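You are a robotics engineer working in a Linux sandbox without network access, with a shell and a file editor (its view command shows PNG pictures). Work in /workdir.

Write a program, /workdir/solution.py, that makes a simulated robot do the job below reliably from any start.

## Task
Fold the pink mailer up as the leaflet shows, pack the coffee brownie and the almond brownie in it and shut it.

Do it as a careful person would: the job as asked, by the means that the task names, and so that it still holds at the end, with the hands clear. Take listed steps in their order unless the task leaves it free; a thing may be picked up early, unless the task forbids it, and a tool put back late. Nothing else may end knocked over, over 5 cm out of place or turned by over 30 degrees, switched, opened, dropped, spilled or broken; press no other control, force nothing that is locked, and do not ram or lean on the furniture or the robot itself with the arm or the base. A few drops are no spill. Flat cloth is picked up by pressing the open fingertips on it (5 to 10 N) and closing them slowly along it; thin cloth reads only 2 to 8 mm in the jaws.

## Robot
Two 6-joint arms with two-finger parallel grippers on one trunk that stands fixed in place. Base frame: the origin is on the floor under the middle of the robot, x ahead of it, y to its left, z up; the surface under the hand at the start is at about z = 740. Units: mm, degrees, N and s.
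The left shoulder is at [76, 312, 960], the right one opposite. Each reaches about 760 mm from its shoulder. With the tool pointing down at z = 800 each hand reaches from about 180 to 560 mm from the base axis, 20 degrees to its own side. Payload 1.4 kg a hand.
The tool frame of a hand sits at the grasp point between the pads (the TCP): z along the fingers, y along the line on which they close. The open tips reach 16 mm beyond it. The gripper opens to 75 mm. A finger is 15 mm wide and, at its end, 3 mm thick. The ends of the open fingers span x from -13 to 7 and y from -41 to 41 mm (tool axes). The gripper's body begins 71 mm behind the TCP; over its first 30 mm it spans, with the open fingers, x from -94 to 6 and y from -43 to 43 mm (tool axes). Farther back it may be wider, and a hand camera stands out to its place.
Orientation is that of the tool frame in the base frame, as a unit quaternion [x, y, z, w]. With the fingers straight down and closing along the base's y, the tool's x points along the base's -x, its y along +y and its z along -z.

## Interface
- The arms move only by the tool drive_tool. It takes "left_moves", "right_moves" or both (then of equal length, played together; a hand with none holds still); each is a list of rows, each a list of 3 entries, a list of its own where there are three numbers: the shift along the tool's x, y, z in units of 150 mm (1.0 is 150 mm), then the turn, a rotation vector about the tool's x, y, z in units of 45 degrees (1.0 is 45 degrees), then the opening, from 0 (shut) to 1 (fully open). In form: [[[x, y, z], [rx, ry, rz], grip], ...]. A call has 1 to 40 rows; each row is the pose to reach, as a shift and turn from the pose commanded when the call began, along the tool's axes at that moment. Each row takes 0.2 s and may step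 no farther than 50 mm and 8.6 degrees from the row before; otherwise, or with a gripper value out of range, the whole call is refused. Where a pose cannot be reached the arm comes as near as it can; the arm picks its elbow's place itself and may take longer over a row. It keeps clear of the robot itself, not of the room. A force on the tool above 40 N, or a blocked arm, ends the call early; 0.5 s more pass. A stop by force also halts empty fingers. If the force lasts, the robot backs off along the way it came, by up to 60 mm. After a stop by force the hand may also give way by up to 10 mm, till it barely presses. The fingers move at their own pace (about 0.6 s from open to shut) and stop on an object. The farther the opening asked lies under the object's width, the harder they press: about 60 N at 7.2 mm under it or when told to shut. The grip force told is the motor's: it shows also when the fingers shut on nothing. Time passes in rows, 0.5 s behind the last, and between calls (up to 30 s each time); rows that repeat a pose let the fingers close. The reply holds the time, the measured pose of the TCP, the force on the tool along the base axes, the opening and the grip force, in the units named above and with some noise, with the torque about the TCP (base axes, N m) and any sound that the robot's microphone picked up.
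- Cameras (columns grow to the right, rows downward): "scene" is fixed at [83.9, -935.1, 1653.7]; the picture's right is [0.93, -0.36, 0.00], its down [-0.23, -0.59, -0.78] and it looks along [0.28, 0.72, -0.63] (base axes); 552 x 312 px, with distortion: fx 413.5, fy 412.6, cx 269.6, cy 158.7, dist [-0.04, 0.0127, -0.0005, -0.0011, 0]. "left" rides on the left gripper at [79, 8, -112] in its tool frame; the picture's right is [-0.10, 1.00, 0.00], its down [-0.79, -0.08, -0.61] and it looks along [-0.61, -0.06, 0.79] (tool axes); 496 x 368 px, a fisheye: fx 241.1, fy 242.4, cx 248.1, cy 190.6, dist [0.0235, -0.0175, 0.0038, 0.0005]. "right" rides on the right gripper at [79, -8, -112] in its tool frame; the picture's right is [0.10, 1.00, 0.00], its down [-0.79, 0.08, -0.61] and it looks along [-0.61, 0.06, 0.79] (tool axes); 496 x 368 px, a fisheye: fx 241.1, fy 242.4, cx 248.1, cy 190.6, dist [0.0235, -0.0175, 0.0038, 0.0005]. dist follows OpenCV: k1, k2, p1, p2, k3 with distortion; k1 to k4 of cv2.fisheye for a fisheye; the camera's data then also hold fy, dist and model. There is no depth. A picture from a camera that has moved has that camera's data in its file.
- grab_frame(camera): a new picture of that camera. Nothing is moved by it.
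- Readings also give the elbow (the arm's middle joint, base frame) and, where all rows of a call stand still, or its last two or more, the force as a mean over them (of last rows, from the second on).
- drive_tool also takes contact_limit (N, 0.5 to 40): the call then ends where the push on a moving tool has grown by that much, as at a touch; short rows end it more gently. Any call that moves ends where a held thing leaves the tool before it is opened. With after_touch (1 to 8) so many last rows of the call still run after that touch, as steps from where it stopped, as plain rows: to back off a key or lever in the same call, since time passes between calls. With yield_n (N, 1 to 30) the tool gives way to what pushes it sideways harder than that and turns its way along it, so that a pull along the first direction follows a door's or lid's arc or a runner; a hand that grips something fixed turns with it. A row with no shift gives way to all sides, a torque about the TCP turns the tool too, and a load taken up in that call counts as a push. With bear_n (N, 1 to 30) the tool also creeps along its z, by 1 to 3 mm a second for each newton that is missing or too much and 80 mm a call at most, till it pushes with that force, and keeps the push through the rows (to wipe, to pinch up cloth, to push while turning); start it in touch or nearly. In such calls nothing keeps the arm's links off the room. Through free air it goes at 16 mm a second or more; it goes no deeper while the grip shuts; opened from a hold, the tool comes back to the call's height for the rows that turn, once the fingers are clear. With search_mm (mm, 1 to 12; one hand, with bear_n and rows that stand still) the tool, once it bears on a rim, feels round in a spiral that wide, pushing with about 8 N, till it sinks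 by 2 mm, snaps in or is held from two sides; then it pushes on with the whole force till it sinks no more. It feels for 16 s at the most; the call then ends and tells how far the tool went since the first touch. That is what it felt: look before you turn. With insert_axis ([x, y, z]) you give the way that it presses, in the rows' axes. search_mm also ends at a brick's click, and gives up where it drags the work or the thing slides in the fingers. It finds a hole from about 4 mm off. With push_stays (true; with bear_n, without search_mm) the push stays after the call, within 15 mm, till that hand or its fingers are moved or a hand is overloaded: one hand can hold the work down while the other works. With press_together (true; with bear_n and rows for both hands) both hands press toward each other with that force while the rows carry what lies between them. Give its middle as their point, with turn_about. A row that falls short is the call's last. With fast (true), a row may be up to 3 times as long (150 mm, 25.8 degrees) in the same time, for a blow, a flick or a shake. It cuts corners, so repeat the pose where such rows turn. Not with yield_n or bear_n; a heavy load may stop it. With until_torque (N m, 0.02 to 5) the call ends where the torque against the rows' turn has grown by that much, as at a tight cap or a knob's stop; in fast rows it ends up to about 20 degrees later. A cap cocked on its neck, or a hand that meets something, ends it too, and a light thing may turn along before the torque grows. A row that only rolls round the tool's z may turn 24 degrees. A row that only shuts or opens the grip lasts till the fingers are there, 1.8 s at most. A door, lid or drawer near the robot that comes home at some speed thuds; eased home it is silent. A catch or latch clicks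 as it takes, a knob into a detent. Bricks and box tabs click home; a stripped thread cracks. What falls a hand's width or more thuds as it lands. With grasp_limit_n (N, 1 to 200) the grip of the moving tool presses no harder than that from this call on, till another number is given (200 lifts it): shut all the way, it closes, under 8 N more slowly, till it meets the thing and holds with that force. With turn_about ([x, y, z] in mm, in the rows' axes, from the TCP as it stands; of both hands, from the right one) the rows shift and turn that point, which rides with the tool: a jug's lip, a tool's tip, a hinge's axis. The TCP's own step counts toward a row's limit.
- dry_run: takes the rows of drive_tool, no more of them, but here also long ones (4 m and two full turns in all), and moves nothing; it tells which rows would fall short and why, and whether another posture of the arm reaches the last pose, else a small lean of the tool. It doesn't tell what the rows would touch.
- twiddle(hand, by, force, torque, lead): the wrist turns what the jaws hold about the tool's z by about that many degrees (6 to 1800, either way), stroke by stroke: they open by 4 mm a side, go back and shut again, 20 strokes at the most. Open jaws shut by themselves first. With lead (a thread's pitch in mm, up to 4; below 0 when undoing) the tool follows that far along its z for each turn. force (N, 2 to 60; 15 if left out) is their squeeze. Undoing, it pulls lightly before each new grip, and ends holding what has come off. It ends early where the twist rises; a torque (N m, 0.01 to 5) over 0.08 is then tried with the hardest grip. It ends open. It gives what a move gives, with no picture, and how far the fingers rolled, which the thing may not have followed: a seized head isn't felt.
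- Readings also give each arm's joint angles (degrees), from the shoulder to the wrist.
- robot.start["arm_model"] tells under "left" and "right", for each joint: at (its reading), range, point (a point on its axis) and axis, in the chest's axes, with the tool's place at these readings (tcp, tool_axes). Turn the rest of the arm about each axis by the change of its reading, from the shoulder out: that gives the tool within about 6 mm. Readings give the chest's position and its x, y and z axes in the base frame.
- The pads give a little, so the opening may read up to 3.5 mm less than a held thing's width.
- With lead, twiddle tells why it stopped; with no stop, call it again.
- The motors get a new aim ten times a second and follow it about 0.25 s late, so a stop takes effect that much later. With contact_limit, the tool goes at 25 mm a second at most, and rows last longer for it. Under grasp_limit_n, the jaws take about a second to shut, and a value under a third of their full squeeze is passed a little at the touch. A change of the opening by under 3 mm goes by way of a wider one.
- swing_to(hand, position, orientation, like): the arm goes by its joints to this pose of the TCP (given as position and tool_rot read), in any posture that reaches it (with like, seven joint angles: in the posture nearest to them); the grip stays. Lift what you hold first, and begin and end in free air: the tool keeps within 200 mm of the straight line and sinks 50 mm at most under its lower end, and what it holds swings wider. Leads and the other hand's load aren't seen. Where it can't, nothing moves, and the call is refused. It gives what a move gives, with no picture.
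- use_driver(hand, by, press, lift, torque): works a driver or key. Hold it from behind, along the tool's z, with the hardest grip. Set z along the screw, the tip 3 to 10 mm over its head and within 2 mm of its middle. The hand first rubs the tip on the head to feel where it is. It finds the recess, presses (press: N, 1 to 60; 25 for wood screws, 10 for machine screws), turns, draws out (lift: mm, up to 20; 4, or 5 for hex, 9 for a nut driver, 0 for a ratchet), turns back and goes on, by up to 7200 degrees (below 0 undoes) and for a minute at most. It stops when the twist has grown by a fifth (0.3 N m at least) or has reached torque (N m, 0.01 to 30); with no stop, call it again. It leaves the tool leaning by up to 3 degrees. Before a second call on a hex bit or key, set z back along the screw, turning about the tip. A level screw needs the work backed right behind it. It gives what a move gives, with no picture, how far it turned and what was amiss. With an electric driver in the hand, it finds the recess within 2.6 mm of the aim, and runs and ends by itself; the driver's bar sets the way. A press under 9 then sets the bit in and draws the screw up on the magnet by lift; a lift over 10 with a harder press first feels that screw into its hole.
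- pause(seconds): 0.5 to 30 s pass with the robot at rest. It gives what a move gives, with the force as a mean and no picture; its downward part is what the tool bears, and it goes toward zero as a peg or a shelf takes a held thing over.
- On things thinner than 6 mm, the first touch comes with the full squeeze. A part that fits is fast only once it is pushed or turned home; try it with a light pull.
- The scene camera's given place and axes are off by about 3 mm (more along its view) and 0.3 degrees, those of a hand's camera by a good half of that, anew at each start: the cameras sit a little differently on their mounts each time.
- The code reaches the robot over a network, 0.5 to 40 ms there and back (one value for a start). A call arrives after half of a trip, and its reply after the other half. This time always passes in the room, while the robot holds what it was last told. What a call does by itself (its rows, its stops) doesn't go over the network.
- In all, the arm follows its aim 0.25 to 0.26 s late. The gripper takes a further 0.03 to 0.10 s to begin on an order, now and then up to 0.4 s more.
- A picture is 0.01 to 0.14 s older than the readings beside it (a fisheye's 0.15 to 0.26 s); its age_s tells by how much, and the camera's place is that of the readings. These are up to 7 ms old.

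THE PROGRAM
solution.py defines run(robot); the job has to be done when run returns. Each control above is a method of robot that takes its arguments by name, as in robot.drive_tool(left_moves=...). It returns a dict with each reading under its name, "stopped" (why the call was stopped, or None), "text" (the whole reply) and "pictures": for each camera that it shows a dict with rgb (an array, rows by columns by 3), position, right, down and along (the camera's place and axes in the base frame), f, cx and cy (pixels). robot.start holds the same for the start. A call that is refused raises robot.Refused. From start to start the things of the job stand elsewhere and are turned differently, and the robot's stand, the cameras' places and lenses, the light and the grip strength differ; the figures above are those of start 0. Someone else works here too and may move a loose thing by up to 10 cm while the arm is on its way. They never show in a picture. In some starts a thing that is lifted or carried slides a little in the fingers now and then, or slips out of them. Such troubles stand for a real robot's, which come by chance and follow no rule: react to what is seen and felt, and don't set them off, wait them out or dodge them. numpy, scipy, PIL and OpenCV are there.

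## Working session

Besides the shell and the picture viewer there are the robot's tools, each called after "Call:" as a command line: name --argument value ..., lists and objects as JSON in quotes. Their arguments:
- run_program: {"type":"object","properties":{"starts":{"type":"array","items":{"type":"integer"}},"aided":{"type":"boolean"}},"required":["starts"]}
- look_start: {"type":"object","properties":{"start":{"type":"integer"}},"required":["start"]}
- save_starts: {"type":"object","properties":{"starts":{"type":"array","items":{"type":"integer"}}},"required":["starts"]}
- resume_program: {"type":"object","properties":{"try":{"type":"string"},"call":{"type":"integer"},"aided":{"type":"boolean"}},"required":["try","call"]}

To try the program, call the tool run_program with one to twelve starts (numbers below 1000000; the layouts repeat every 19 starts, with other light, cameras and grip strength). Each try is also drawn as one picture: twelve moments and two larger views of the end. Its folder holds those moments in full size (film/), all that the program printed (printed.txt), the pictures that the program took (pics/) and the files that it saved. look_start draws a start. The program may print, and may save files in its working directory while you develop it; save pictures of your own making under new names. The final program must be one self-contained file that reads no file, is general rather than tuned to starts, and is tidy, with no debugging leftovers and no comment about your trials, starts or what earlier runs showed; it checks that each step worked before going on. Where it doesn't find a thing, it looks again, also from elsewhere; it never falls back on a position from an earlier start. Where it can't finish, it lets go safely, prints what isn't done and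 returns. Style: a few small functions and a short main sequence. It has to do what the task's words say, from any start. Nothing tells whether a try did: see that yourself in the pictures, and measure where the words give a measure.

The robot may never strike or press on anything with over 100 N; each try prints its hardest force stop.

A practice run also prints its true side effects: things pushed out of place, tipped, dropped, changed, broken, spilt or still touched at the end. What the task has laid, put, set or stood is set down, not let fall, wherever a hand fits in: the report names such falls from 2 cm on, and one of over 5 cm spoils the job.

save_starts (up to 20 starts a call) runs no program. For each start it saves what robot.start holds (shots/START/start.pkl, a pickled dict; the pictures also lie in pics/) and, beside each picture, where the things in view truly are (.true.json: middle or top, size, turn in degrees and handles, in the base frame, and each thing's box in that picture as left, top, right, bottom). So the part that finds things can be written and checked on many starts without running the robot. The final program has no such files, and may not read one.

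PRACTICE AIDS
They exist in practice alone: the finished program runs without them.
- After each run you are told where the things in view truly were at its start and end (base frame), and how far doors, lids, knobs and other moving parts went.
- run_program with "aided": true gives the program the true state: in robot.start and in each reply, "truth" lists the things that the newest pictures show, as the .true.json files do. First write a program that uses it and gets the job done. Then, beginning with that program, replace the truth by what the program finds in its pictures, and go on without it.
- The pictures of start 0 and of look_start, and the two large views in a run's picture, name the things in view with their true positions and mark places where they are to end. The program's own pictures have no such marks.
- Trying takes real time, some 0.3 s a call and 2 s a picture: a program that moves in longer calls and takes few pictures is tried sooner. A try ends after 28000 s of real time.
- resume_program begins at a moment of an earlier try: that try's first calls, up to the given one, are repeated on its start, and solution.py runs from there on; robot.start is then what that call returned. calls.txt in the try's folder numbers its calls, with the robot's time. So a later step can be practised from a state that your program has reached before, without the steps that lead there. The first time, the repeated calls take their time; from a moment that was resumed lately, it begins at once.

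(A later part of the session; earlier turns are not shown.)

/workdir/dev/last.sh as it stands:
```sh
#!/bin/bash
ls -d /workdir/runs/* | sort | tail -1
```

Call:
resume_program --try "005_start17" --call 47 --aided true

```text
start 17: the program ran to its end; ended at 151 s after 54 calls; force stops 2, the hardest at 40 N; side effects: post box is still touched; picture: runs/008_start17/film.png
truly, at the start (base frame, mm): pink mailer middle [384.0, -31.0, 741.0], turned -90.0 degrees; coffee brownie middle [540.0, 257.0, 750.0], turned 69.0 degrees; pink mailer inside top [388.0, -31.0, 743.0], turned -90.0 degrees; almond brownie middle [364.0, -406.0, 750.0], turned -140.0 degrees; pink mailer right front ear middle [293.0, -154.0, 741.0], turned to -0.0 degrees (shut 90.0, open 0.0); pink mailer right outer wall middle [385.0, -161.0, 741.0], turned to 0.0 degrees (shut 90.0, open 0.0); pink mailer right wall top middle [385.0, -196.0, 741.0], turned to 0.0 degrees (shut 90.0, open 0.0); pink mailer right inner wall middle [385.0, -231.0, 741.0], turned to 0.0 degrees (shut 90.0, open 0.0); pink mailer front wall middle [291.0, -32.0, 741.0], turned to 0.0 degrees (shut 90.0, open 0.0); pink mailer right back ear middle [476.0, -153.0, 741.0], turned to 0.0 degrees (shut 90.0, open 0.0); pink mailer back wall middle [477.0, -31.0, 741.0], turned to -0.0 degrees (shut 90.0, open 0.0); pink mailer left front ear middle [291.0, 90.0, 741.0], turned to -0.0 degrees (shut 90.0, open 0.0); pink mailer left outer wall middle [383.0, 99.0, 741.0], turned to 0.0 degrees (shut 90.0, open 0.0); pink mailer right lid wing middle [570.0, -141.0, 741.0], turned to 0.0 degrees (shut 90.0, open 0.0); pink mailer left inner wall middle [382.0, 168.0, 741.0], turned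 to 0.0 degrees (shut 90.0, open 0.0); pink mailer lid middle [568.0, -30.0, 741.0], turned to -0.0 degrees (shut 90.0, open 0.0)
truly, at the end (base frame, mm): pink mailer middle [384.0, -31.0, 741.0], turned -90.0 degrees; coffee brownie middle [540.0, 257.0, 750.0], turned 69.0 degrees; pink mailer inside top [388.0, -31.0, 743.0], turned -90.0 degrees; almond brownie middle [364.0, -406.0, 750.0], turned -140.0 degrees; pink mailer right inner wall middle [385.0, -230.0, 742.0], turned to 0.1 degrees (shut 90.0, open 0.0); pink mailer right wall top middle [385.0, -195.0, 742.0], turned to -0.2 degrees (shut 90.0, open 0.0); pink mailer back wall middle [478.0, -30.0, 741.0], turned to -0.0 degrees (shut 90.0, open 0.0); pink mailer right outer wall middle [385.0, -161.0, 742.0], turned to 0.1 degrees (shut 90.0, open 0.0); pink mailer left outer wall middle [384.0, 99.0, 742.0], turned to 0.0 degrees (shut 90.0, open 0.0); pink mailer left back ear middle [475.0, 92.0, 742.0], turned to 0.0 degrees (shut 90.0, open 0.0); pink mailer front wall middle [292.0, -31.0, 742.0], turned to 0.0 degrees (shut 90.0, open 0.0); pink mailer left wall top middle [383.0, 134.0, 742.0], turned to -0.0 degrees (shut 90.0, open 0.0); pink mailer right front ear middle [293.0, -154.0, 742.0], turned to -0.0 degrees (shut 90.0, open 0.0); pink mailer right back ear middle [477.0, -153.0, 742.0], turned to 0.0 degrees (shut 90.0, open 0.0); pink mailer left front ear middle [292.0, 91.0, 742.0], turned to 0.0 degrees (shut 90.0, open 0.0); pink mailer lid middle [569.0, -30.0, 741.0], turned to 0.0 degrees (shut 90.0, open 0.0)
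truly, parts that move: pink mailer right front ear turns from 90 (shut) to 0 (open) degrees: -0 at the start, -0 to -0 on the way, -0 at the end; pink mailer right outer wall turns from 90 (shut) to 0 (open) degrees: 0 at the start, 0 to 0.1 on the way, 0.1 at the end; pink mailer right wall top turns from 90 (shut) to 0 (open) degrees: 0 at the start, -0.4 to 0 on the way, -0.2 at the end; pink mailer right inner wall turns from 90 (shut) to 0 (open) degrees: 0 at the start, 0 to 0.4 on the way, 0.1 at the end; pink mailer front wall turns from 90 (shut) to 0 (open) degrees: 0 at the start, 0 to 0 on the way, 0 at the end; pink mailer right back ear turns from 90 (shut) to 0 (open) degrees: 0 at the start, 0 to 0 on the way, 0 at the end; pink mailer back wall turns from 90 (shut) to 0 (open) degrees: -0 at the start, -0 to -0 on the way, -0 at the end; pink mailer left front ear turns from 90 (shut) to 0 (open) degrees: -0 at the start, -0 to -0 on the way, 0 at the end
```

```bash
cd /workdir; d=$(dev/last.sh); echo $d; sed 's/| l tip[^|]*//' $d/log.txt; ls $d/pics | grep png | tr '\n' ' '
```

```text
/workdir/runs/008_start17
  #56 t=99.5 ['right hand out of reach, approached as far as the arm can: row 10 (row 10: the arm would meet the other arm; short by 13.0 mm and 3.0 degrees)']
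#57 front wall pushed 8 8:  box[384.0, -31.0, 741.0] -90.0 tilt 0 | r tip[  31.4 -104.1    2.9] off[0.2 1.9 0.8] F[ 5.  -8.4  3.2] g40
  #58 t=100.5 ['right hand out of reach, approached as far as the arm can: row 2 (row 2: the arm would meet the other arm; short by 10.0 mm and 1.0 degrees)']
#59 up3:  box[384.0, -31.0, 741.0] -90.0 tilt 0 | r tip[  31.5 -104.1    2.7] off[ 0.3  2.  -2.2] F[ 4.5 -8.   2.1] g40
  #60 t=101.7 ['right hand out of reach, approached as far as the arm can: row 3 (row 3: the arm would meet the other arm; short by 3.0 mm and 0.0 degrees)']
#61 up10:  box[384.0, -31.0, 741.0] -90.0 tilt 0 | r tip[  31.5 -104.1    2.7] off[ 0.4  1.9 -9.2] F[ 4.5 -7.9  2.1] g40
  #62 t=102.7 ['right hand out of reach, approached as far as the arm can: row 2 (row 2: the arm would meet the other arm; short by 3.0 mm and 0.0 degrees)']
#63 up20:  box[384.0, -31.0, 741.0] -90.0 tilt 0 | r tip[  31.6 -104.     2.7] off[  0.5  -1.1 -19.2] F[ 4.4 -7.9  2. ] g40
#70 right front ear pushed 15 5:  box[384.0, -32.0, 741.0] -90.0 tilt 0 | r tip[ 153.  -115.4    2.6] off[ 19.6 -27.6  -1.8] F[12.2 -0.1 31.7] g41
#72 up3:  box[384.0, -32.0, 741.0] -90.0 tilt 0 | r tip[ 152.9 -115.5    2.9] off[ 19.5 -27.5  -4.3] F[11.1  3.1 16.2] g41
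#74 up10:  box[384.0, -32.0, 741.0] -90.0 tilt 0 | r tip[ 150.3 -115.2    3.3] off[ 16.9 -27.3 -10.9] F[10.8  3.3  9.2] g41
#76 up20:  box[384.0, -31.0, 741.0] -90.0 tilt 0 | r tip[ 130.6 -109.7    4.7] off[  0.3 -21.9 -19.5] F[ 5.   1.2 -1.1] g40
#83 right back ear pushed 45 5:  box[384.0, -31.0, 741.0] -90.0 tilt 0 | r tip[149.3  70.5  14.6] off[ 10.3 -11.4   1.6] F[12.6 -0.9 14.1] g40
#85 up3:  box[384.0, -31.0, 741.0] -90.0 tilt 0 | r tip[137.8  75.1  15. ] off[-1.1 -6.9 -1. ] F[7.3 0.1 7.6] g40
#87 up10:  box[384.0, -31.0, 741.0] -90.0 tilt 0 | r tip[137.5  75.   15.2] off[-1.3 -7.  -7.8] F[7.4 0.8 3.9] g40
#89 up20:  box[384.0, -31.0, 741.0] -90.0 tilt 0 | r tip[137.2  74.9  15.6] off[  1.3  -7.1 -17.4] F[8.4 6.  2.2] g40
  #91 STOPPED stopped in row 12 (right hand): the force on the tool passed its limit at 40 N (the readings are from after the stop); the commanded pose is now the measured one
  #91 t=140.3 ['stops so far: 1, the hardest at 40 N', 'stopped in row 12 (right hand): the force on the tool passed its limit at 40 N (the readings are from after the stop); the commanded pose is now the measured one']
  #92 STOPPED stopped in row 14 (right hand): the force on the tool passed its limit at 40 N (the readings are from after the stop); the commanded pose is now the measured one
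  #92 t=143.6 ['stops so far: 2, the hardest at 40 N', 'stopped in row 14 (right hand): the force on the tool passed its limit at 40 N (the readings are from after the stop); the commanded pose is now the measured one']
#93 right inner wall pushed 50 8:  box[384.0, -31.0, 742.0] -90.0 tilt 0 | r tip[220.4  -2.1  16.5] off[0. 0. 0.] F[-1.  -1.  -0.7] g40
  #94 t=145.6 ['stops so far: 2, the hardest at 40 N']
#95 up3:  box[384.0, -31.0, 741.0] -90.0 tilt 0 | r tip[196.1  -5.   33.7] off[-24.3  -2.8  14.4] F[ 0.6  1.9 -2. ] g40
  #96 t=147.4 ['stops so far: 2, the hardest at 40 N']
#97 up10:  box[384.0, -31.0, 741.0] -90.0 tilt 0 | r tip[195.8  -5.2  41.2] off[-24.6  -3.1  14.9] F[ 0.6  1.8 -3.1] g40
  #98 t=149.4 ['stops so far: 2, the hardest at 40 N']
#99 up20:  box[384.0, -31.0, 741.0] -90.0 tilt 0 | r tip[189.4  -5.9  52.3] off[-29.3  -3.9  16.1] F[ 2.9  5.1 -3.4] g40
  #100 t=150.6 ['stops so far: 2, the hardest at 40 N']
#101 end:  box[384.0, -31.0, 741.0] -90.0 tilt 0 | r tip[206.9  -5.6  43.9] off[-11.9  -3.7   7.8] F[-0.2  2.  -1.9] g40
wall 118 sim 150.6
072_right.png 075_right.png 077_right.png 079_right.png 088_right.png 090_right.png 092_right.png 094_right.png 103_right.png 105_right.png 107_right.png 109_right.png 114_right.png 116_right.png 118_right.png 121_right.png 123_scene.png 
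```

```bash
cd /workdir; ls dev; cat dev/p1_math.py dev/p2_arm.py
```

```text
a_balls.py
a_err.py
a_fric.py
a_grip.py
a_ident.py
a_outl.py
a_views.py
bot0.py
cam.py
dry.py
e1.py
e2.py
e3.py
e_ident.py
e_views.py
harness.py
kin.py
last.sh
mk.py
mont.py
outl0.py
p1_math.py
p2_arm.py
p3_cam.py
p4_model.py
p5_see.py
rect0.py
t_arm.py
util.py
"""Folds the mailer blank into a box, packs both brownies and shuts the lid. Units: mm, degrees, N."""
import cv2
import numpy as np
from scipy.spatial.transform import Rotation

X, Y, Z = np.eye(3)


class NotDone(Exception):
    """A step of the job could not be finished."""


# ---------------------------------------------------------------- poses

def unit(v):
    v = np.asarray(v, float)
    return v / np.linalg.norm(v)


def sin(degrees):
    return np.sin(np.radians(degrees))


def cos(degrees):
    return np.cos(np.radians(degrees))


def heading(v):
    return np.degrees(np.arctan2(v[1], v[0]))


def wrap(degrees):
    return (degrees + 180) % 360 - 180


def turn(vector):
    """The rotation matrix of a rotation vector."""
    return cv2.Rodrigues(np.radians(np.asarray(vector, float)))[0]


def turn_of(R):
    return Rotation.from_matrix(R).as_rotvec(degrees=True)


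def pose(p=(0, 0, 0), R=None):
    T = np.eye(4)
    T[:3, 3] = p
    if R is not None:
        T[:3, :3] = R
    return T


def nudge(x):
    return pose(x[:3], turn(x[3:6]))


def inv(T):
    return pose(-T[:3, :3].T @ T[:3, 3], T[:3, :3].T)


def apply(T, p):
    return np.asarray(p, float) @ T[:3, :3].T + T[:3, 3]


def hinge(point, vector):
    R = turn(vector)
    return pose(np.asarray(point, float) - R @ np.asarray(point, float), R)


def apart(A, B):
    """The shift and the turn that lead from pose A to pose B."""
    return np.r_[B[:3, 3] - A[:3, 3], turn_of(B[:3, :3] @ A[:3, :3].T)]


def between(A, B, share):
    d = share * apart(A, B)
    return pose(A[:3, 3] + d[:3], turn(d[3:]) @ A[:3, :3])


def facing(along, camera):
    """The tool's orientation with the fingers along one direction and the camera's side towards another."""
    z = unit(along)
    x = unit(np.asarray(camera, float) - z * np.dot(camera, z))
    return np.column_stack([x, np.cross(z, x), z])


def slopes(function, x, step=0.01):
    """A function's value and its derivatives."""
    value = function(x)
    return value, np.array([(function(x + step * e) - value) / step for e in np.eye(len(x))]).T


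# ---------------------------------------------------------------- arms

SHOULDER, UPPER, FORE, CRANK, WRIST = 20.0, 264.0, 252.25, 13.772, 73.8
WRIST_IN_TOOL = np.array([-44.0, 0.0, -166.55])
TIP = np.array([0.0, 0.0, 16.0])
LOW = np.array([-148, -88, 2, -88, 2, -118]) + 3.0
HIGH = np.array([173, 118, 175, 88, 178, 118]) - 3.0
FRICTION = np.array([0.25, 0.95, 0.75, 0.55, 0.55, 0.55])
STIFFNESS = np.array([80, 80, 80, 10, 10, 10]) * 1000 * np.pi / 180
ERROR_SPREAD = np.r_[[2.5] * 6, 15, 15, 5, 0.7, 0.7, 0.7, 1.2, 1.2, 1.2, 0.2, 0.2, 0.2, 0.3, 0.3, 0.3, [0.15] * 6]
HAND = np.array([(-44, 0, -135, 32), (-44, 0, -108, 32), (80, 0, -118, 19), (45, 0, -121, 9), (15, 0, -121, 9)]
                + [(x, y, -83, 17) for x in (-84, -60, -36, -10) for y in (-36, -12, 12, 36)], float)
FINGER = np.array([(1.5, 1, 14.5, 1.8), (-6, 1, 14.5, 1.8), (1, 2, 4, 2.5), (-15, 2, 4, 2.5), (0, 3.5, -9, 4), (-13, 3.5, -9, 4),
                   (-26, 3.5, -9, 4), (-3, 6.5, -24, 7), (-20, 6.5, -24, 7), (-36, 6.5, -24, 7), (-6, 11, -42, 11),
                   (-27, 11, -42, 11), (-48, 11, -42, 11), (-8, 17, -60, 13), (-34, 17, -60, 13), (-60, 15, -58, 13), (-86, 12, -62, 12)])
FLIP = np.diag([-1.0, 1.0, -1.0])


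def loads(q):
    """The shares of their greatest weight that the three pitch joints bear."""
    hand = 1.7 * sin(q[1] + q[2] + q[3])
    fore = hand + 5.2 * sin(q[1] + q[2] - CRANK)
    return np.array([(fore + 8.5 * sin(q[1])) / 12, fore / 6, hand / 1.7])


class Arm:
    """One arm: its kinematics, the errors of its readings and what it was last told."""

    def __init__(self, start, name):
        self.name, self.side = name, 1 if name == "right" else -1
        chest = pose(start["chest position"], Rotation.from_matrix(np.array(start["chest axes"]).T).as_matrix())
        self.base = chest @ pose([60, -300 * self.side, 0])
        self.mirror = np.diag([1.0, self.side, 1.0, 1.0])
        self.error = np.zeros(len(ERROR_SPREAD))
        self.sights = []
        self.lead, self.drag, self.push, self.grip = np.zeros(6), np.zeros((2, 6)), np.zeros(3), 1.0
        self.command = None
        self.read(start)
        self.q = self.angles.copy()

    def read(self, reply):
        self.reading = pose(reply[self.name + "_position"], Rotation.from_quat(reply[self.name + "_tool_rot"]).as_matrix())
        self.angles = self.inverse(self.reading)
        self.gap = reply[self.name + "_finger_gap"]
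        self.force = np.array(reply[self.name + "_contact_force"])

    def rest(self):
        self.command, self.q, self.lead, self.push = self.reading, self.angles, np.zeros(6), np.zeros(3)

    def forward(self, q):
        pitch, fore = q[1] + q[2] + q[3] - 180, q[1] + q[2] - CRANK
        out = SHOULDER + UPPER * sin(q[1]) + FORE * sin(fore) - WRIST * sin(pitch)
        up = UPPER * cos(q[1]) + FORE * cos(fore) - WRIST * cos(pitch)
        R = turn(Z * q[0]) @ turn(Y * pitch) @ turn(X * (90 - q[4])) @ turn(Z * -q[5]) @ FLIP
        T = pose(np.array([out * cos(q[0]), out * sin(q[0]), up]) - R @ WRIST_IN_TOOL, R)
        return self.base @ self.mirror @ T @ self.mirror

    def inverse(self, T):
        """The joint angles for a pose as it is read; they may lie beyond the limits."""
        T = self.mirror @ inv(self.base) @ T @ self.mirror
        wrist = apply(T, WRIST_IN_TOOL)
        swing = heading(wrist)
        M = turn(Z * -swing) @ T[:3, :3] @ FLIP
        pitch, lean = np.degrees([np.arctan2(M[0, 2], M[2, 2]), np.arcsin(np.clip(-M[1, 2], -1, 1))])
        out = np.hypot(*wrist[:2]) - SHOULDER + WRIST * sin(pitch)
        up = wrist[2] + WRIST * cos(pitch)
        bend = np.degrees(np.arccos(np.clip((out ** 2 + up ** 2 - UPPER ** 2 - FORE ** 2) / (2 * UPPER * FORE), -1, 1)))
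        raised = heading([up, out]) - heading([UPPER + FORE * cos(bend), FORE * sin(bend)])
        elbow = bend + CRANK
        return np.array([swing, raised, elbow, pitch + 180 - raised - elbow, 90 - lean, -heading([M[1, 1], M[1, 0]])])

    def slack(self, q, lead, error):
        return error[:6] + np.r_[0, error[18:21] * loads(q), 0, 0] + error[21:27] * lead

    def truly(self, q, lead=None, error=None):
        """Where the tool really is when the joints read q."""
        error = self.error if error is None else error
        slack = self.slack(q, self.lead if lead is None else lead, error)
        return self.base @ nudge(error[6:12]) @ inv(self.base) @ self.forward(q + slack)

    def joints_for(self, T):
        """The readings at which the tool really is at this pose."""
        q = self.inverse(self.base @ inv(nudge(self.error[6:12])) @ inv(self.base) @ T)
        return q - self.slack(q, self.lead, self.error)

    def room(self, T):
        """By how many degrees the joints stay within their limits at this pose."""
        q = self.joints_for(T)
        return min((q - LOW).min(), (HIGH - q).min(), q[2] - CRANK - 8)

    @property
    def aim(self):
        return self.truly(self.q)

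    @property
    def place(self):
        return self.truly(self.angles)

    def balls(self, q, gap):
        """Spheres (x, y, z, radius) that cover the arm from the shoulder to the fingertips."""
        T = self.truly(q)
        shift = T @ inv(self.forward(q))
        pitch, fore = q[1] + q[2] + q[3], q[1] + q[2] - CRANK
        shoulder = np.array([SHOULDER, 0, 0])
        elbow = shoulder + UPPER * np.array([sin(q[1]), 0, cos(q[1])])
        knuckle = elbow + FORE * np.array([sin(fore), 0, cos(fore)])
        wrist = knuckle + WRIST * np.array([sin(pitch), 0, cos(pitch)])
        crook = elbow + 60 * np.array([-cos(q[1] + q[2]), 0, sin(q[1] + q[2])])
        links = np.vstack([np.linspace(shoulder, elbow, 7), np.linspace(crook, knuckle, 8),
                           wrist + np.outer([0, 45, 75], [-cos(pitch), 0, sin(pitch)])])
        links = apply(shift @ self.base @ self.mirror @ pose(R=turn(Z * q[0])), links)
        fingers = [FINGER[:, :3] * [1, s, 1] + [0, s * gap / 2, 0] for s in (1, -1)]
        return np.c_[np.vstack([links, apply(T, np.vstack([HAND[:, :3], *fingers]))]),
                     np.r_[[38] * 6, 48, 46, [32] * 6, 42, 36, 36, 34, HAND[:, 3], FINGER[:, 3], FINGER[:, 3]]]

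    def camera_pose(self, q, lead, mount, error):
        return self.truly(q, lead, error) @ mount @ nudge(error[12:18])

    def calibrate(self):
        """Fits the errors of the readings to the camera poses that were seen."""
        def misfit(x):
            rows = [weight @ apart(np.eye(4), inv(seen) @ self.camera_pose(q, lead, mount, x))
                    for q, lead, mount, seen, weight in self.sights]
            return np.concatenate(rows + [x / ERROR_SPREAD])

        for _ in range(3):
            value, J = slopes(misfit, self.error)
            self.error = self.error - np.linalg.lstsq(J, value, rcond=None)[0]

    def row(self, q, grip, push):
        """The next commanded pose: it leads the joints by their friction and by the force that is asked."""
        self.lead = np.clip(self.lead + (q - self.q) / 0.15, -1, 1)
        self.q, self.grip, self.push = q, grip, push
        told = q + self.lead * FRICTION * np.r_[1, 0.6 + 0.7 * loads(q)[0], 1, 1, 1, 1]
        told = told + (self.drag[0] * (1 - self.lead) + self.drag[1] * (1 + self.lead)) / 2
        if push.any():
            told = told + slopes(lambda a: apply(self.forward(a), TIP), q)[1].T @ push * 180 / np.pi / STIFFNESS
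        return self.forward(np.clip(told, LOW - 2, HIGH + 2))

    def learn(self, moved):
        """Takes what is left of a free move as friction, and leads each joint towards its aim again."""
        short = self.q - self.angles
        for j in np.flatnonzero((moved * self.lead > 0.1) | (short * self.lead > 0.1)):
            if abs(self.lead[j]) > 0.9:
                way = int(self.lead[j] > 0)
                self.drag[way, j] = np.clip(self.drag[way, j] + 0.8 * short[j], -1, 1)
        self.lead = np.where(abs(short) > 0.2, np.sign(short), self.lead)


def clearance(a, b):
    """The least distance between two sets of spheres."""
    return (np.linalg.norm(a[:, None, :3] - b[None, :, :3], axis=2) - a[:, None, 3] - b[None, :, 3]).min()


class Path:
    """The rows of one arm, built up from where it was last sent."""

    def __init__(self, arm):
        self.arm, self.rows = arm, []
        self.T, self.q, self.grip, self.push = arm.aim, arm.q, arm.grip, arm.push

    def add(self, q):
        self.q = np.clip(q, LOW, HIGH)
        self.rows.append((self.q, self.grip, self.push))

    def to(self, goal=None, pace=30.0, push=None, rows=1):
        """A straight move, at so many mm a row, while the force changes to the one given."""
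        start, first = self.T, self.push
        goal = start if goal is None else goal
        push = first if push is None else np.asarray(push, float)
        d = apart(start, goal)
        n = int(np.ceil(max(rows, np.linalg.norm(d[:3]) / pace, np.linalg.norm(d[3:]) / min(6, pace / 2.5),
                            np.linalg.norm(push - first) / 3) - 1e-6))
        for i in range(1, n + 1):
            self.push = first + (push - first) * i / n
            self.add(self.arm.joints_for(between(start, goal, i / n)))
        self.T = goal
        return self

    def by(self, shift, **how):
        return self.to(pose(shift) @ self.T, **how)

    def through(self, poses, **how):
        for T in poses:
            self.to(T, **how)
        return self

    def swing(self, goal):
        """A move by the joints, which never sinks under its lower end."""
        first, last = self.q, np.clip(self.arm.joints_for(goal), LOW, HIGH)
        trail = [self.arm.truly(first + (last - first) * s) for s in np.linspace(0, 1, 9)]
        steps = np.array([apart(a, b) for a, b in zip(trail, trail[1:])]).reshape(8, 2, 3)
        n = int(8 * (np.linalg.norm(steps, axis=2) / [34, 6]).max()) + 1
        for i in range(1, n + 1):
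            T = self.arm.truly(first + (last - first) * i / n)
            T[2, 3] = max(T[2, 3], min(self.T[2, 3], goal[2, 3]))
            self.add(self.arm.joints_for(T))
        self.T = goal
        return self

    def jaws(self, gap, rows=0):
        self.grip = float(np.clip(gap / 75, 0, 1))
        return self.wait(rows)

    def wait(self, rows):
        for _ in range(rows):
            self.add(self.q)
        return self


class Hands:
    """Both arms, and the calls that move them."""

    def __init__(self, robot):
        self.robot = robot
        self.left, self.right = Arm(robot.start, "left"), Arm(robot.start, "right")
        self.both = (self.left, self.right)

    def heed(self, reply):
        self.reply = reply
        for arm in self.both:
            arm.read(reply)

    def anchor(self, arm):
        """Sends an arm to where it is, so that its commanded pose is known again."""
        arm.rest()
        self.heed(self.robot.swing_to(hand=arm.name, position=arm.command[:3, 3].tolist(),
                                      orientation=Rotation.from_matrix(arm.command[:3, :3]).as_quat().tolist()))

    def play(self, *paths, **options):
        """Runs the paths side by side; False where they were cut short."""
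        count = max(len(path.rows) for path in paths)
        poses = {}
        for path in paths:
            if path.arm.command is None:
                self.anchor(path.arm)
            poses[path.arm] = [(path.arm.row(*row), row[1]) for row in path.wait(count - len(path.rows)).rows]
        rows, last = [], {arm: arm.command for arm in poses}
        for i in range(count):
            steps = [apart(last[arm], poses[arm][i][0]).reshape(2, 3) for arm in poses]
            n = int((np.linalg.norm(steps, axis=2) / [47, 8]).max()) + 1
            rows += [{arm: (between(last[arm], poses[arm][i][0], k / n), poses[arm][i][1]) for arm in poses}
                     for k in range(1, n + 1)]
            last = {arm: poses[arm][i][0] for arm in poses}
        for first in range(0, len(rows), 40):
            moves = {}
            for arm in poses:
                steps = [(inv(arm.command) @ row[arm][0], row[arm][1]) for row in rows[first:first + 40]]
                moves[arm.name + "_moves"] = [[(D[:3, 3] / 150).tolist(), (turn_of(D[:3, :3]) / 45).tolist(), grip]
                                              for D, grip in steps]
                arm.command = arm.command @ steps[-1][0]
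            self.heed(self.robot.drive_tool(**moves, **options))
            if self.reply["stopped"]:
                for arm in poses:
                    arm.rest()
                return False
        return True

    def place(self, *paths, within=1.5):
        """Runs free moves and corrects their ends by the readings."""
        for _ in range(4):
            before = [path.arm.angles for path in paths]
            if not self.play(*[path.wait(2) for path in paths]):
                return False
            off = [path.arm for path in paths if np.linalg.norm(apart(path.arm.place, path.arm.aim)[:3]) > within]
            for path, angles in zip(paths, before):
                lead = path.arm.lead
                path.arm.learn(path.arm.angles - angles)
                if path.arm not in off:
                    path.arm.lead = lead
            if not off:
                break
            paths = [Path(arm) for arm in off]
        return True

    def look(self, name):
        return Camera(self.robot.grab_frame(camera=name)["pictures"][name])
```

```bash
cd /workdir; cat dev/p3_cam.py dev/p4_model.py dev/p5_see.py dev/harness.py dev/mk.py
```

```text
# ---------------------------------------------------------------- cameras

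class Camera:
    """A picture with its lens and its pose (x right, y down, z along the view)."""

    def __init__(self, picture):
        self.rgb = np.ascontiguousarray(picture["rgb"])
        self.focal = np.array([picture["f"], picture.get("fy", picture["f"])], float)
        self.centre = np.array([picture["cx"], picture["cy"]], float)
        self.dist = np.array(picture.get("dist", np.zeros(5)), float)
        self.fisheye = picture.get("model") == "fisheye"
        axes = np.column_stack([picture["right"], picture["down"], picture["along"]])
        self.pose = pose(picture["position"], Rotation.from_matrix(axes).as_matrix())

    def pixels(self, p):
        """Pixels of points given in the camera's own frame; -1000 where they lie behind it."""
        k, r = self.dist, np.hypot(p[..., 0], p[..., 1]) + 1e-9
        theta = np.arctan2(r, p[..., 2])
        if self.fisheye:
            t2 = theta ** 2
            xy = p[..., :2] * (theta * (1 + t2 * (k[0] + t2 * (k[1] + t2 * (k[2] + t2 * k[3])))) / r)[..., None]
        else:
            z = np.maximum(p[..., 2], 1e-3)
            x, y = p[..., 0] / z, p[..., 1] / z
            r2 = np.minimum(x * x + y * y, 4)
            g = 1 + r2 * (k[0] + r2 * (k[1] + r2 * k[4]))
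            xy = np.stack([x * g + 2 * k[2] * x * y + k[3] * (r2 + 2 * x * x),
                           y * g + 2 * k[3] * x * y + k[2] * (r2 + 2 * y * y)], -1)
        return np.where((theta < (1.4 if self.fisheye else 1.0))[..., None], xy * self.focal + self.centre, -1000.0)

    def project(self, points):
        return self.pixels(apply(inv(self.pose), points))

    def sample(self, image, px):
        shape = px.shape[:-1]
        flat = px.reshape(-1, 2).astype(np.float32)
        pad = -len(flat) % 1000
        flat = np.vstack([flat, np.zeros((pad, 2), np.float32)]).reshape(-1, 1000, 2)
        out = cv2.remap(image, flat, None, cv2.INTER_LINEAR)
        return out.reshape((-1,) + image.shape[2:])[:int(np.prod(shape))].reshape(shape + image.shape[2:])


# ---------------------------------------------------------------- the mailer
# Its frame: x to the right, y towards the lid, z up, from the middle of the floor's card.

TABLE, CARD = 740.0, 3.0
SIDE, END, HEIGHT = 98.3, 61.5, 63.0
EAR, RIM, INNER, LID, WING = 94.8, 161.5, 168.1, 244.2, 87.0


def mirrored(half):
    return half + [(-x, y) for x, y in half[::-1]]


def panels():
    """Each panel's parent, a point and the axis of its crease, and its outline in the flat blank."""
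    notch = [(0, -114.8), (7.1, -117.5), (10.5, -124.5)]
    parts = {"floor": (None, None, None, mirrored([(SIDE, -END), (SIDE, END)])),
             "front": ("floor", (0, -END), -X, mirrored(notch + [(EAR, -124.5), (EAR, -END)])),
             "back": ("floor", (0, END), X, mirrored([(EAR, END), (EAR, END + HEIGHT)])),
             "lid": ("back", (0, END + HEIGHT), X, mirrored([(WING, END + HEIGHT), (WING, LID)])),
             "tuck": ("lid", (0, LID), X, mirrored([(82.8, LID), (82.8, 284), (77, 295), (67, 301)]))}
    ear = [(EAR, 64), (153.2, 64), (153.2, 107.5), (128, 121.2), (EAR, 123.5)]
    wing = [(WING, 126), (107.5, 132.8), (126.3, 152), (141.7, 176.5), (141.7, 220), (WING, 238)]
    inner = [(INNER, 59.3), (230.4, 56.8), (230.4, 44), (233.2, 43), (233.2, 22), (230.4, 21)]
    for s in (1, -1):
        def part(parent, x, outline, flip=1):
            return parent, (s * x, 0), -s * Y, [(s * u, flip * v) for u, v in outline][::s * flip]

        parts["front ear", s] = part("front", EAR, ear, -1)
        parts["back ear", s] = part("back", EAR, ear)
        parts["wing", s] = part("lid", WING, wing)
        parts["outer", s] = part("floor", SIDE, [(SIDE, -END), (RIM, -END), (RIM, END), (SIDE, END)])
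        parts["rim", s] = part(("outer", s), RIM, [(RIM, -59.6), (INNER, -59.3), (INNER, 59.3), (RIM, 59.6)])
        parts["inner", s] = part(("rim", s), INNER, [(u, -v) for u, v in inner] + inner[::-1])
    return parts


PANELS = panels()


def folded(name, angles):
    """Takes points of a panel from the flat blank to where these angles put them."""
    parent, point, axis, _ = PANELS[name]
    if parent is None:
        return np.eye(4)
    return folded(parent, angles) @ hinge((*point, 0), axis * angles.get(name, 0))


def on_card(points):
    """Which points of the plane lie on the flat blank."""
    outlines = [np.float32(outline) for *_, outline in PANELS.values()]
    return np.array([any(cv2.pointPolygonTest(o, (float(x), float(y)), False) >= 0 for o in outlines) for x, y in points])


def cut_edges(name, step=3.0):
    """Points along a panel's free edges, and the outward directions there."""
    corners = np.array(PANELS[name][3], float)
    points, outward = [], []
    for a, b in zip(corners, np.roll(corners, -1, 0)):
        n = int(np.linalg.norm(b - a) / step)
        points += [a + (b - a) * (i + 0.5) / n for i in range(n)]
        outward += [unit([b[1] - a[1], a[0] - b[0]]) for _ in range(n)]
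    points, outward = np.array(points), np.array(outward)
    free = ~(on_card(points + 1.0 * outward) | on_card(points + 5.0 * outward))
    return np.c_[points, np.full(len(points), CARD / 2)][free], np.c_[outward, np.zeros(len(points))][free]


EDGES = {name: cut_edges(name) for name in PANELS}
OUTLINE, OUTWARD = (np.vstack(column) for column in zip(*EDGES.values()))


# ---------------------------------------------------------------- seeing

def pinkness(rgb):
    logs = np.log(cv2.GaussianBlur(rgb.astype(np.float32), (0, 0), 0.7) + 12)
    return logs[..., 0] + logs[..., 2] - 2 * logs[..., 1]


def find_edges(camera, points, outward, reach):
    """Where the pink ends, near these points of the camera's frame: pixels, normals and which were found."""
    px = camera.pixels(points)
    normal = camera.pixels(points + outward) - px
    normal /= np.linalg.norm(normal, axis=1)[:, None] + 1e-9
    d = np.arange(-reach - 3, reach + 3.01, 0.5)
    line = px[:, None] + d[None, :, None] * normal[:, None]
    pink, light = camera.sample(pinkness(camera.rgb), line), camera.sample(camera.rgb.max(2), line)
    fall = (pink[:, 4:-8] - pink[:, 8:-4]) * (np.minimum(light[:, :-12], light[:, 12:]) > 80)
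    k, i = fall[:, 1:-1].argmax(1) + 1, np.arange(len(px))
    a, b, c = fall[i, k - 1], fall[i, k], fall[i, k + 1]
    shift = d[6:-6][k] + 0.25 * np.clip((a - c) / (a - 2 * b + c - 1e-9), -2, 2)
    return px + shift[:, None] * normal, normal, b > 0.15


def fit_blank(camera, seen, reaches=(25, 15, 8, 4, 3)):
    """The flat blank's pose in the camera's frame, how firmly the edges fix it, and how many agree."""
    along = np.cross(Z, OUTWARD)
    for reach in reaches:
        points = apply(seen, OUTLINE)
        tangent = camera.pixels(points + along @ seen[:3, :3].T) - camera.pixels(points)
        target, _, found = find_edges(camera, points, OUTWARD @ seen[:3, :3].T, reach)
        normal = (tangent[:, ::-1] * [1, -1] / (np.linalg.norm(tangent, axis=1)[:, None] + 1e-9))[found]
        for _ in range(5):
            miss, J = slopes(lambda x: ((camera.pixels(apply(nudge(x) @ seen, OUTLINE[found])) - target[found]) * normal).sum(1), np.zeros(6))
            weight = 1 / (1 + (miss / (0.3 + reach / 8)) ** 2)
            firm = (J.T * weight) @ J + np.diag([1, 1, 1, 10, 10, 10]) * (0.3 if reach > 10 else 1e-3)
            seen = nudge(-np.linalg.solve(firm, (J.T * weight) @ miss)) @ seen
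    return seen, firm, int((abs(miss) < 0.8).sum())


def sight(hands, arm, box):
    """Takes the flat blank, as this arm's camera sees it, for the arm's calibration."""
    camera = hands.look(arm.name)
    mount = inv(arm.reading) @ camera.pose
    guess = arm.camera_pose(arm.angles, arm.lead, mount, arm.error)
    seen, firm, agree = fit_blank(camera, inv(guess) @ box)
    if agree < 110:
        return False
    spread = 8 * np.linalg.inv(firm) + np.diag([0.4, 0.4, 0.4, 0.1, 0.1, 0.1]) ** 2
    arm.sights.append((arm.angles, arm.lead, mount, box @ inv(seen), np.linalg.cholesky(np.linalg.inv(spread)).T))
    arm.calibrate()
    return True


# ---- development harness
import pickle, time, base64, sys, os, traceback
np.set_printoptions(precision=1, suppress=True, linewidth=200)
LOGF = None
def log(*a):
    global LOGF
    if LOGF is None: LOGF = open('log.txt', 'w')
    print(*a, file=LOGF, flush=True)
class Spy:
    def __init__(s, robot, n=0):
        s.robot, s.start, s.Refused, s.n, s.truth, s.shots, s.hands, s.t = robot, robot.start, robot.Refused, n, {}, [], None, 0
        s.note(robot.start)
    def note(s, r):
        s.fresh = {t['name'].replace('pink mailer ', ''): t for t in r.get('truth') or []}
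        s.truth.update(s.fresh); s.t = r.get('t', s.t)
    def __getattr__(s, name):
        def call(**k):
            r = getattr(s.robot, name)(**k); s.n += 1; s.note(r)
            if r.get('stopped'): log(f'  #{s.n} STOPPED', r['stopped'])
            extra = [l for l in r['text'].split('\n') if not l.startswith(('left_', 'right_', 'chest', 't:', 'left joints', 'right joints', 'taken'))]
            if extra and name != 'dry_run': log(f'  #{s.n} t={s.t}', extra)
            if name == 'grab_frame':
                p = r['pictures'][k['camera']]; cam = Camera(p); arm = getattr(s.hands, k['camera'], None)
                T = cam.pose if arm is None else arm.camera_pose(arm.angles, arm.lead, inv(arm.reading) @ cam.pose, arm.error)
                s.shots.append(dict(n=s.n, cam=k['camera'], pic=p, pose=T, truth=dict(s.fresh), tools={a.name: (a.place, a.gap) for a in s.hands.both}, box=getattr(s.hands,'box',None)))
            return r
        return call
    def dump(s): pickle.dump(s.shots, open('shots.pkl', 'wb'))
SHORT = {'front wall': 'F', 'back wall': 'B', 'lid': 'Lid', 'tuck flap': 'Tk'}
def angles(spy):
    f = lambda n: SHORT.get(n) or ''.join(w[0] for w in n.split()).replace('l', 'L', 1).replace('r', 'R', 1) if n[0] in 'lr' else SHORT.get(n, n)
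    m = spy.fresh.get('pink mailer')
    return ' '.join(f"{f(n)}={t['now']:.0f}" for n, t in sorted(spy.fresh.items()) if 'now' in t and abs(t['now']) > 0.6) + (f" box{m['centre']} {m['yaw']} tilt {m['tilt']}" if m else '')
def report(hands, tag, cam=None):
    spy = hands.robot
    if cam: hands.look(cam)
    B = inv(hands.box)
    log(f'#{spy.n} {tag}:', angles(spy) if cam else '', *[f'| {a.name[0]} tip{apply(B @ a.place, TIP)} off{B[:3, :3] @ (apply(a.place, TIP) - apply(a.aim, TIP))} F{B[:3, :3] @ a.force} g{a.gap:.0f}' for a in hands.both if a.place[2, 3] < 915])
def checkpoint(hands, tag):
    spy = hands.robot
    state = {k: v for k, v in vars(hands).items() if k not in ('robot', 'left', 'right', 'both', 'reply')}
    pickle.dump(dict(n=spy.n, state=state, arms=[vars(a) for a in hands.both]), open(f'ck_{tag}.pkl', 'wb')); log(f'== checkpoint {tag} call {spy.n} t={spy.t}')
RESUME = None
def begin(robot):
    ck = pickle.loads(base64.b64decode(RESUME)) if RESUME else None
    spy = Spy(robot, ck['n'] if ck else 0)
    if not ck:
        hands = Hands(spy)
    else:
        hands = Hands.__new__(Hands); hands.robot = spy; vars(hands).update(ck['state'])
        hands.both = hands.left, hands.right = Arm.__new__(Arm), Arm.__new__(Arm)
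        for a, v in zip(hands.both, ck['arms']): vars(a).update(v)
    spy.hands = hands
    return hands
def true_box(spy):
    T = spy.truth; m = T['pink mailer']; P = []; Q = []
    for n, p in {'left front ear': (-122.3, -91.8), 'right front ear': (122.3, -91.8), 'left back ear': (-122.3, 91.8), 'right back ear': (122.3, 91.8), 'left inner wall': (-199.2, 0), 'right inner wall': (199.2, 0), 'lid': (0, 184.6), 'front wall': (0, -92.9), 'back wall': (0, 93), 'pink mailer': (0, 0), 'left outer wall': (-130, 0), 'right outer wall': (130, 0)}.items():
        if n in T: P.append(complex(*p)); Q.append(complex(*T[n]['centre'][:2]))
    P, Q = np.array(P), np.array(Q); r = ((Q - Q.mean()) * np.conj(P - P.mean())).sum(); r /= abs(r); c = Q.mean() - r * P.mean()
    return pose([c.real, c.imag, 741.5], turn(Z * np.degrees(np.angle(r))))
def run(robot):
    t0 = time.time(); hands = begin(robot)
    try: experiment(hands)
    except Exception: log(traceback.format_exc()); print(traceback.format_exc()[-600:])
    hands.robot.dump(); log('wall', round(time.time() - t0), 'sim', hands.robot.t)
#!/usr/bin/env python3
"""mk.py experiment [run checkpoint]: builds solution.py for a development run"""
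import sys,glob,base64,pickle
src=''.join(open(f).read() for f in sorted(glob.glob('/workdir/dev/p[0-9]*_*.py')))+open('/workdir/dev/harness.py').read()+open(f'/workdir/dev/{sys.argv[1]}.py').read()
if len(sys.argv)>2:
    f=glob.glob(f'/workdir/runs/{sys.argv[2]}*/ck_{sys.argv[3]}.pkl')[0]; b=open(f,'rb').read()
    src=src.replace('RESUME = None','RESUME = %r'%base64.b64encode(b).decode()); print('resume',f.split('/')[-2],'call',pickle.loads(b)['n'])
compile(src,'solution.py','exec'); open('/workdir/solution.py','w').write(src)
```

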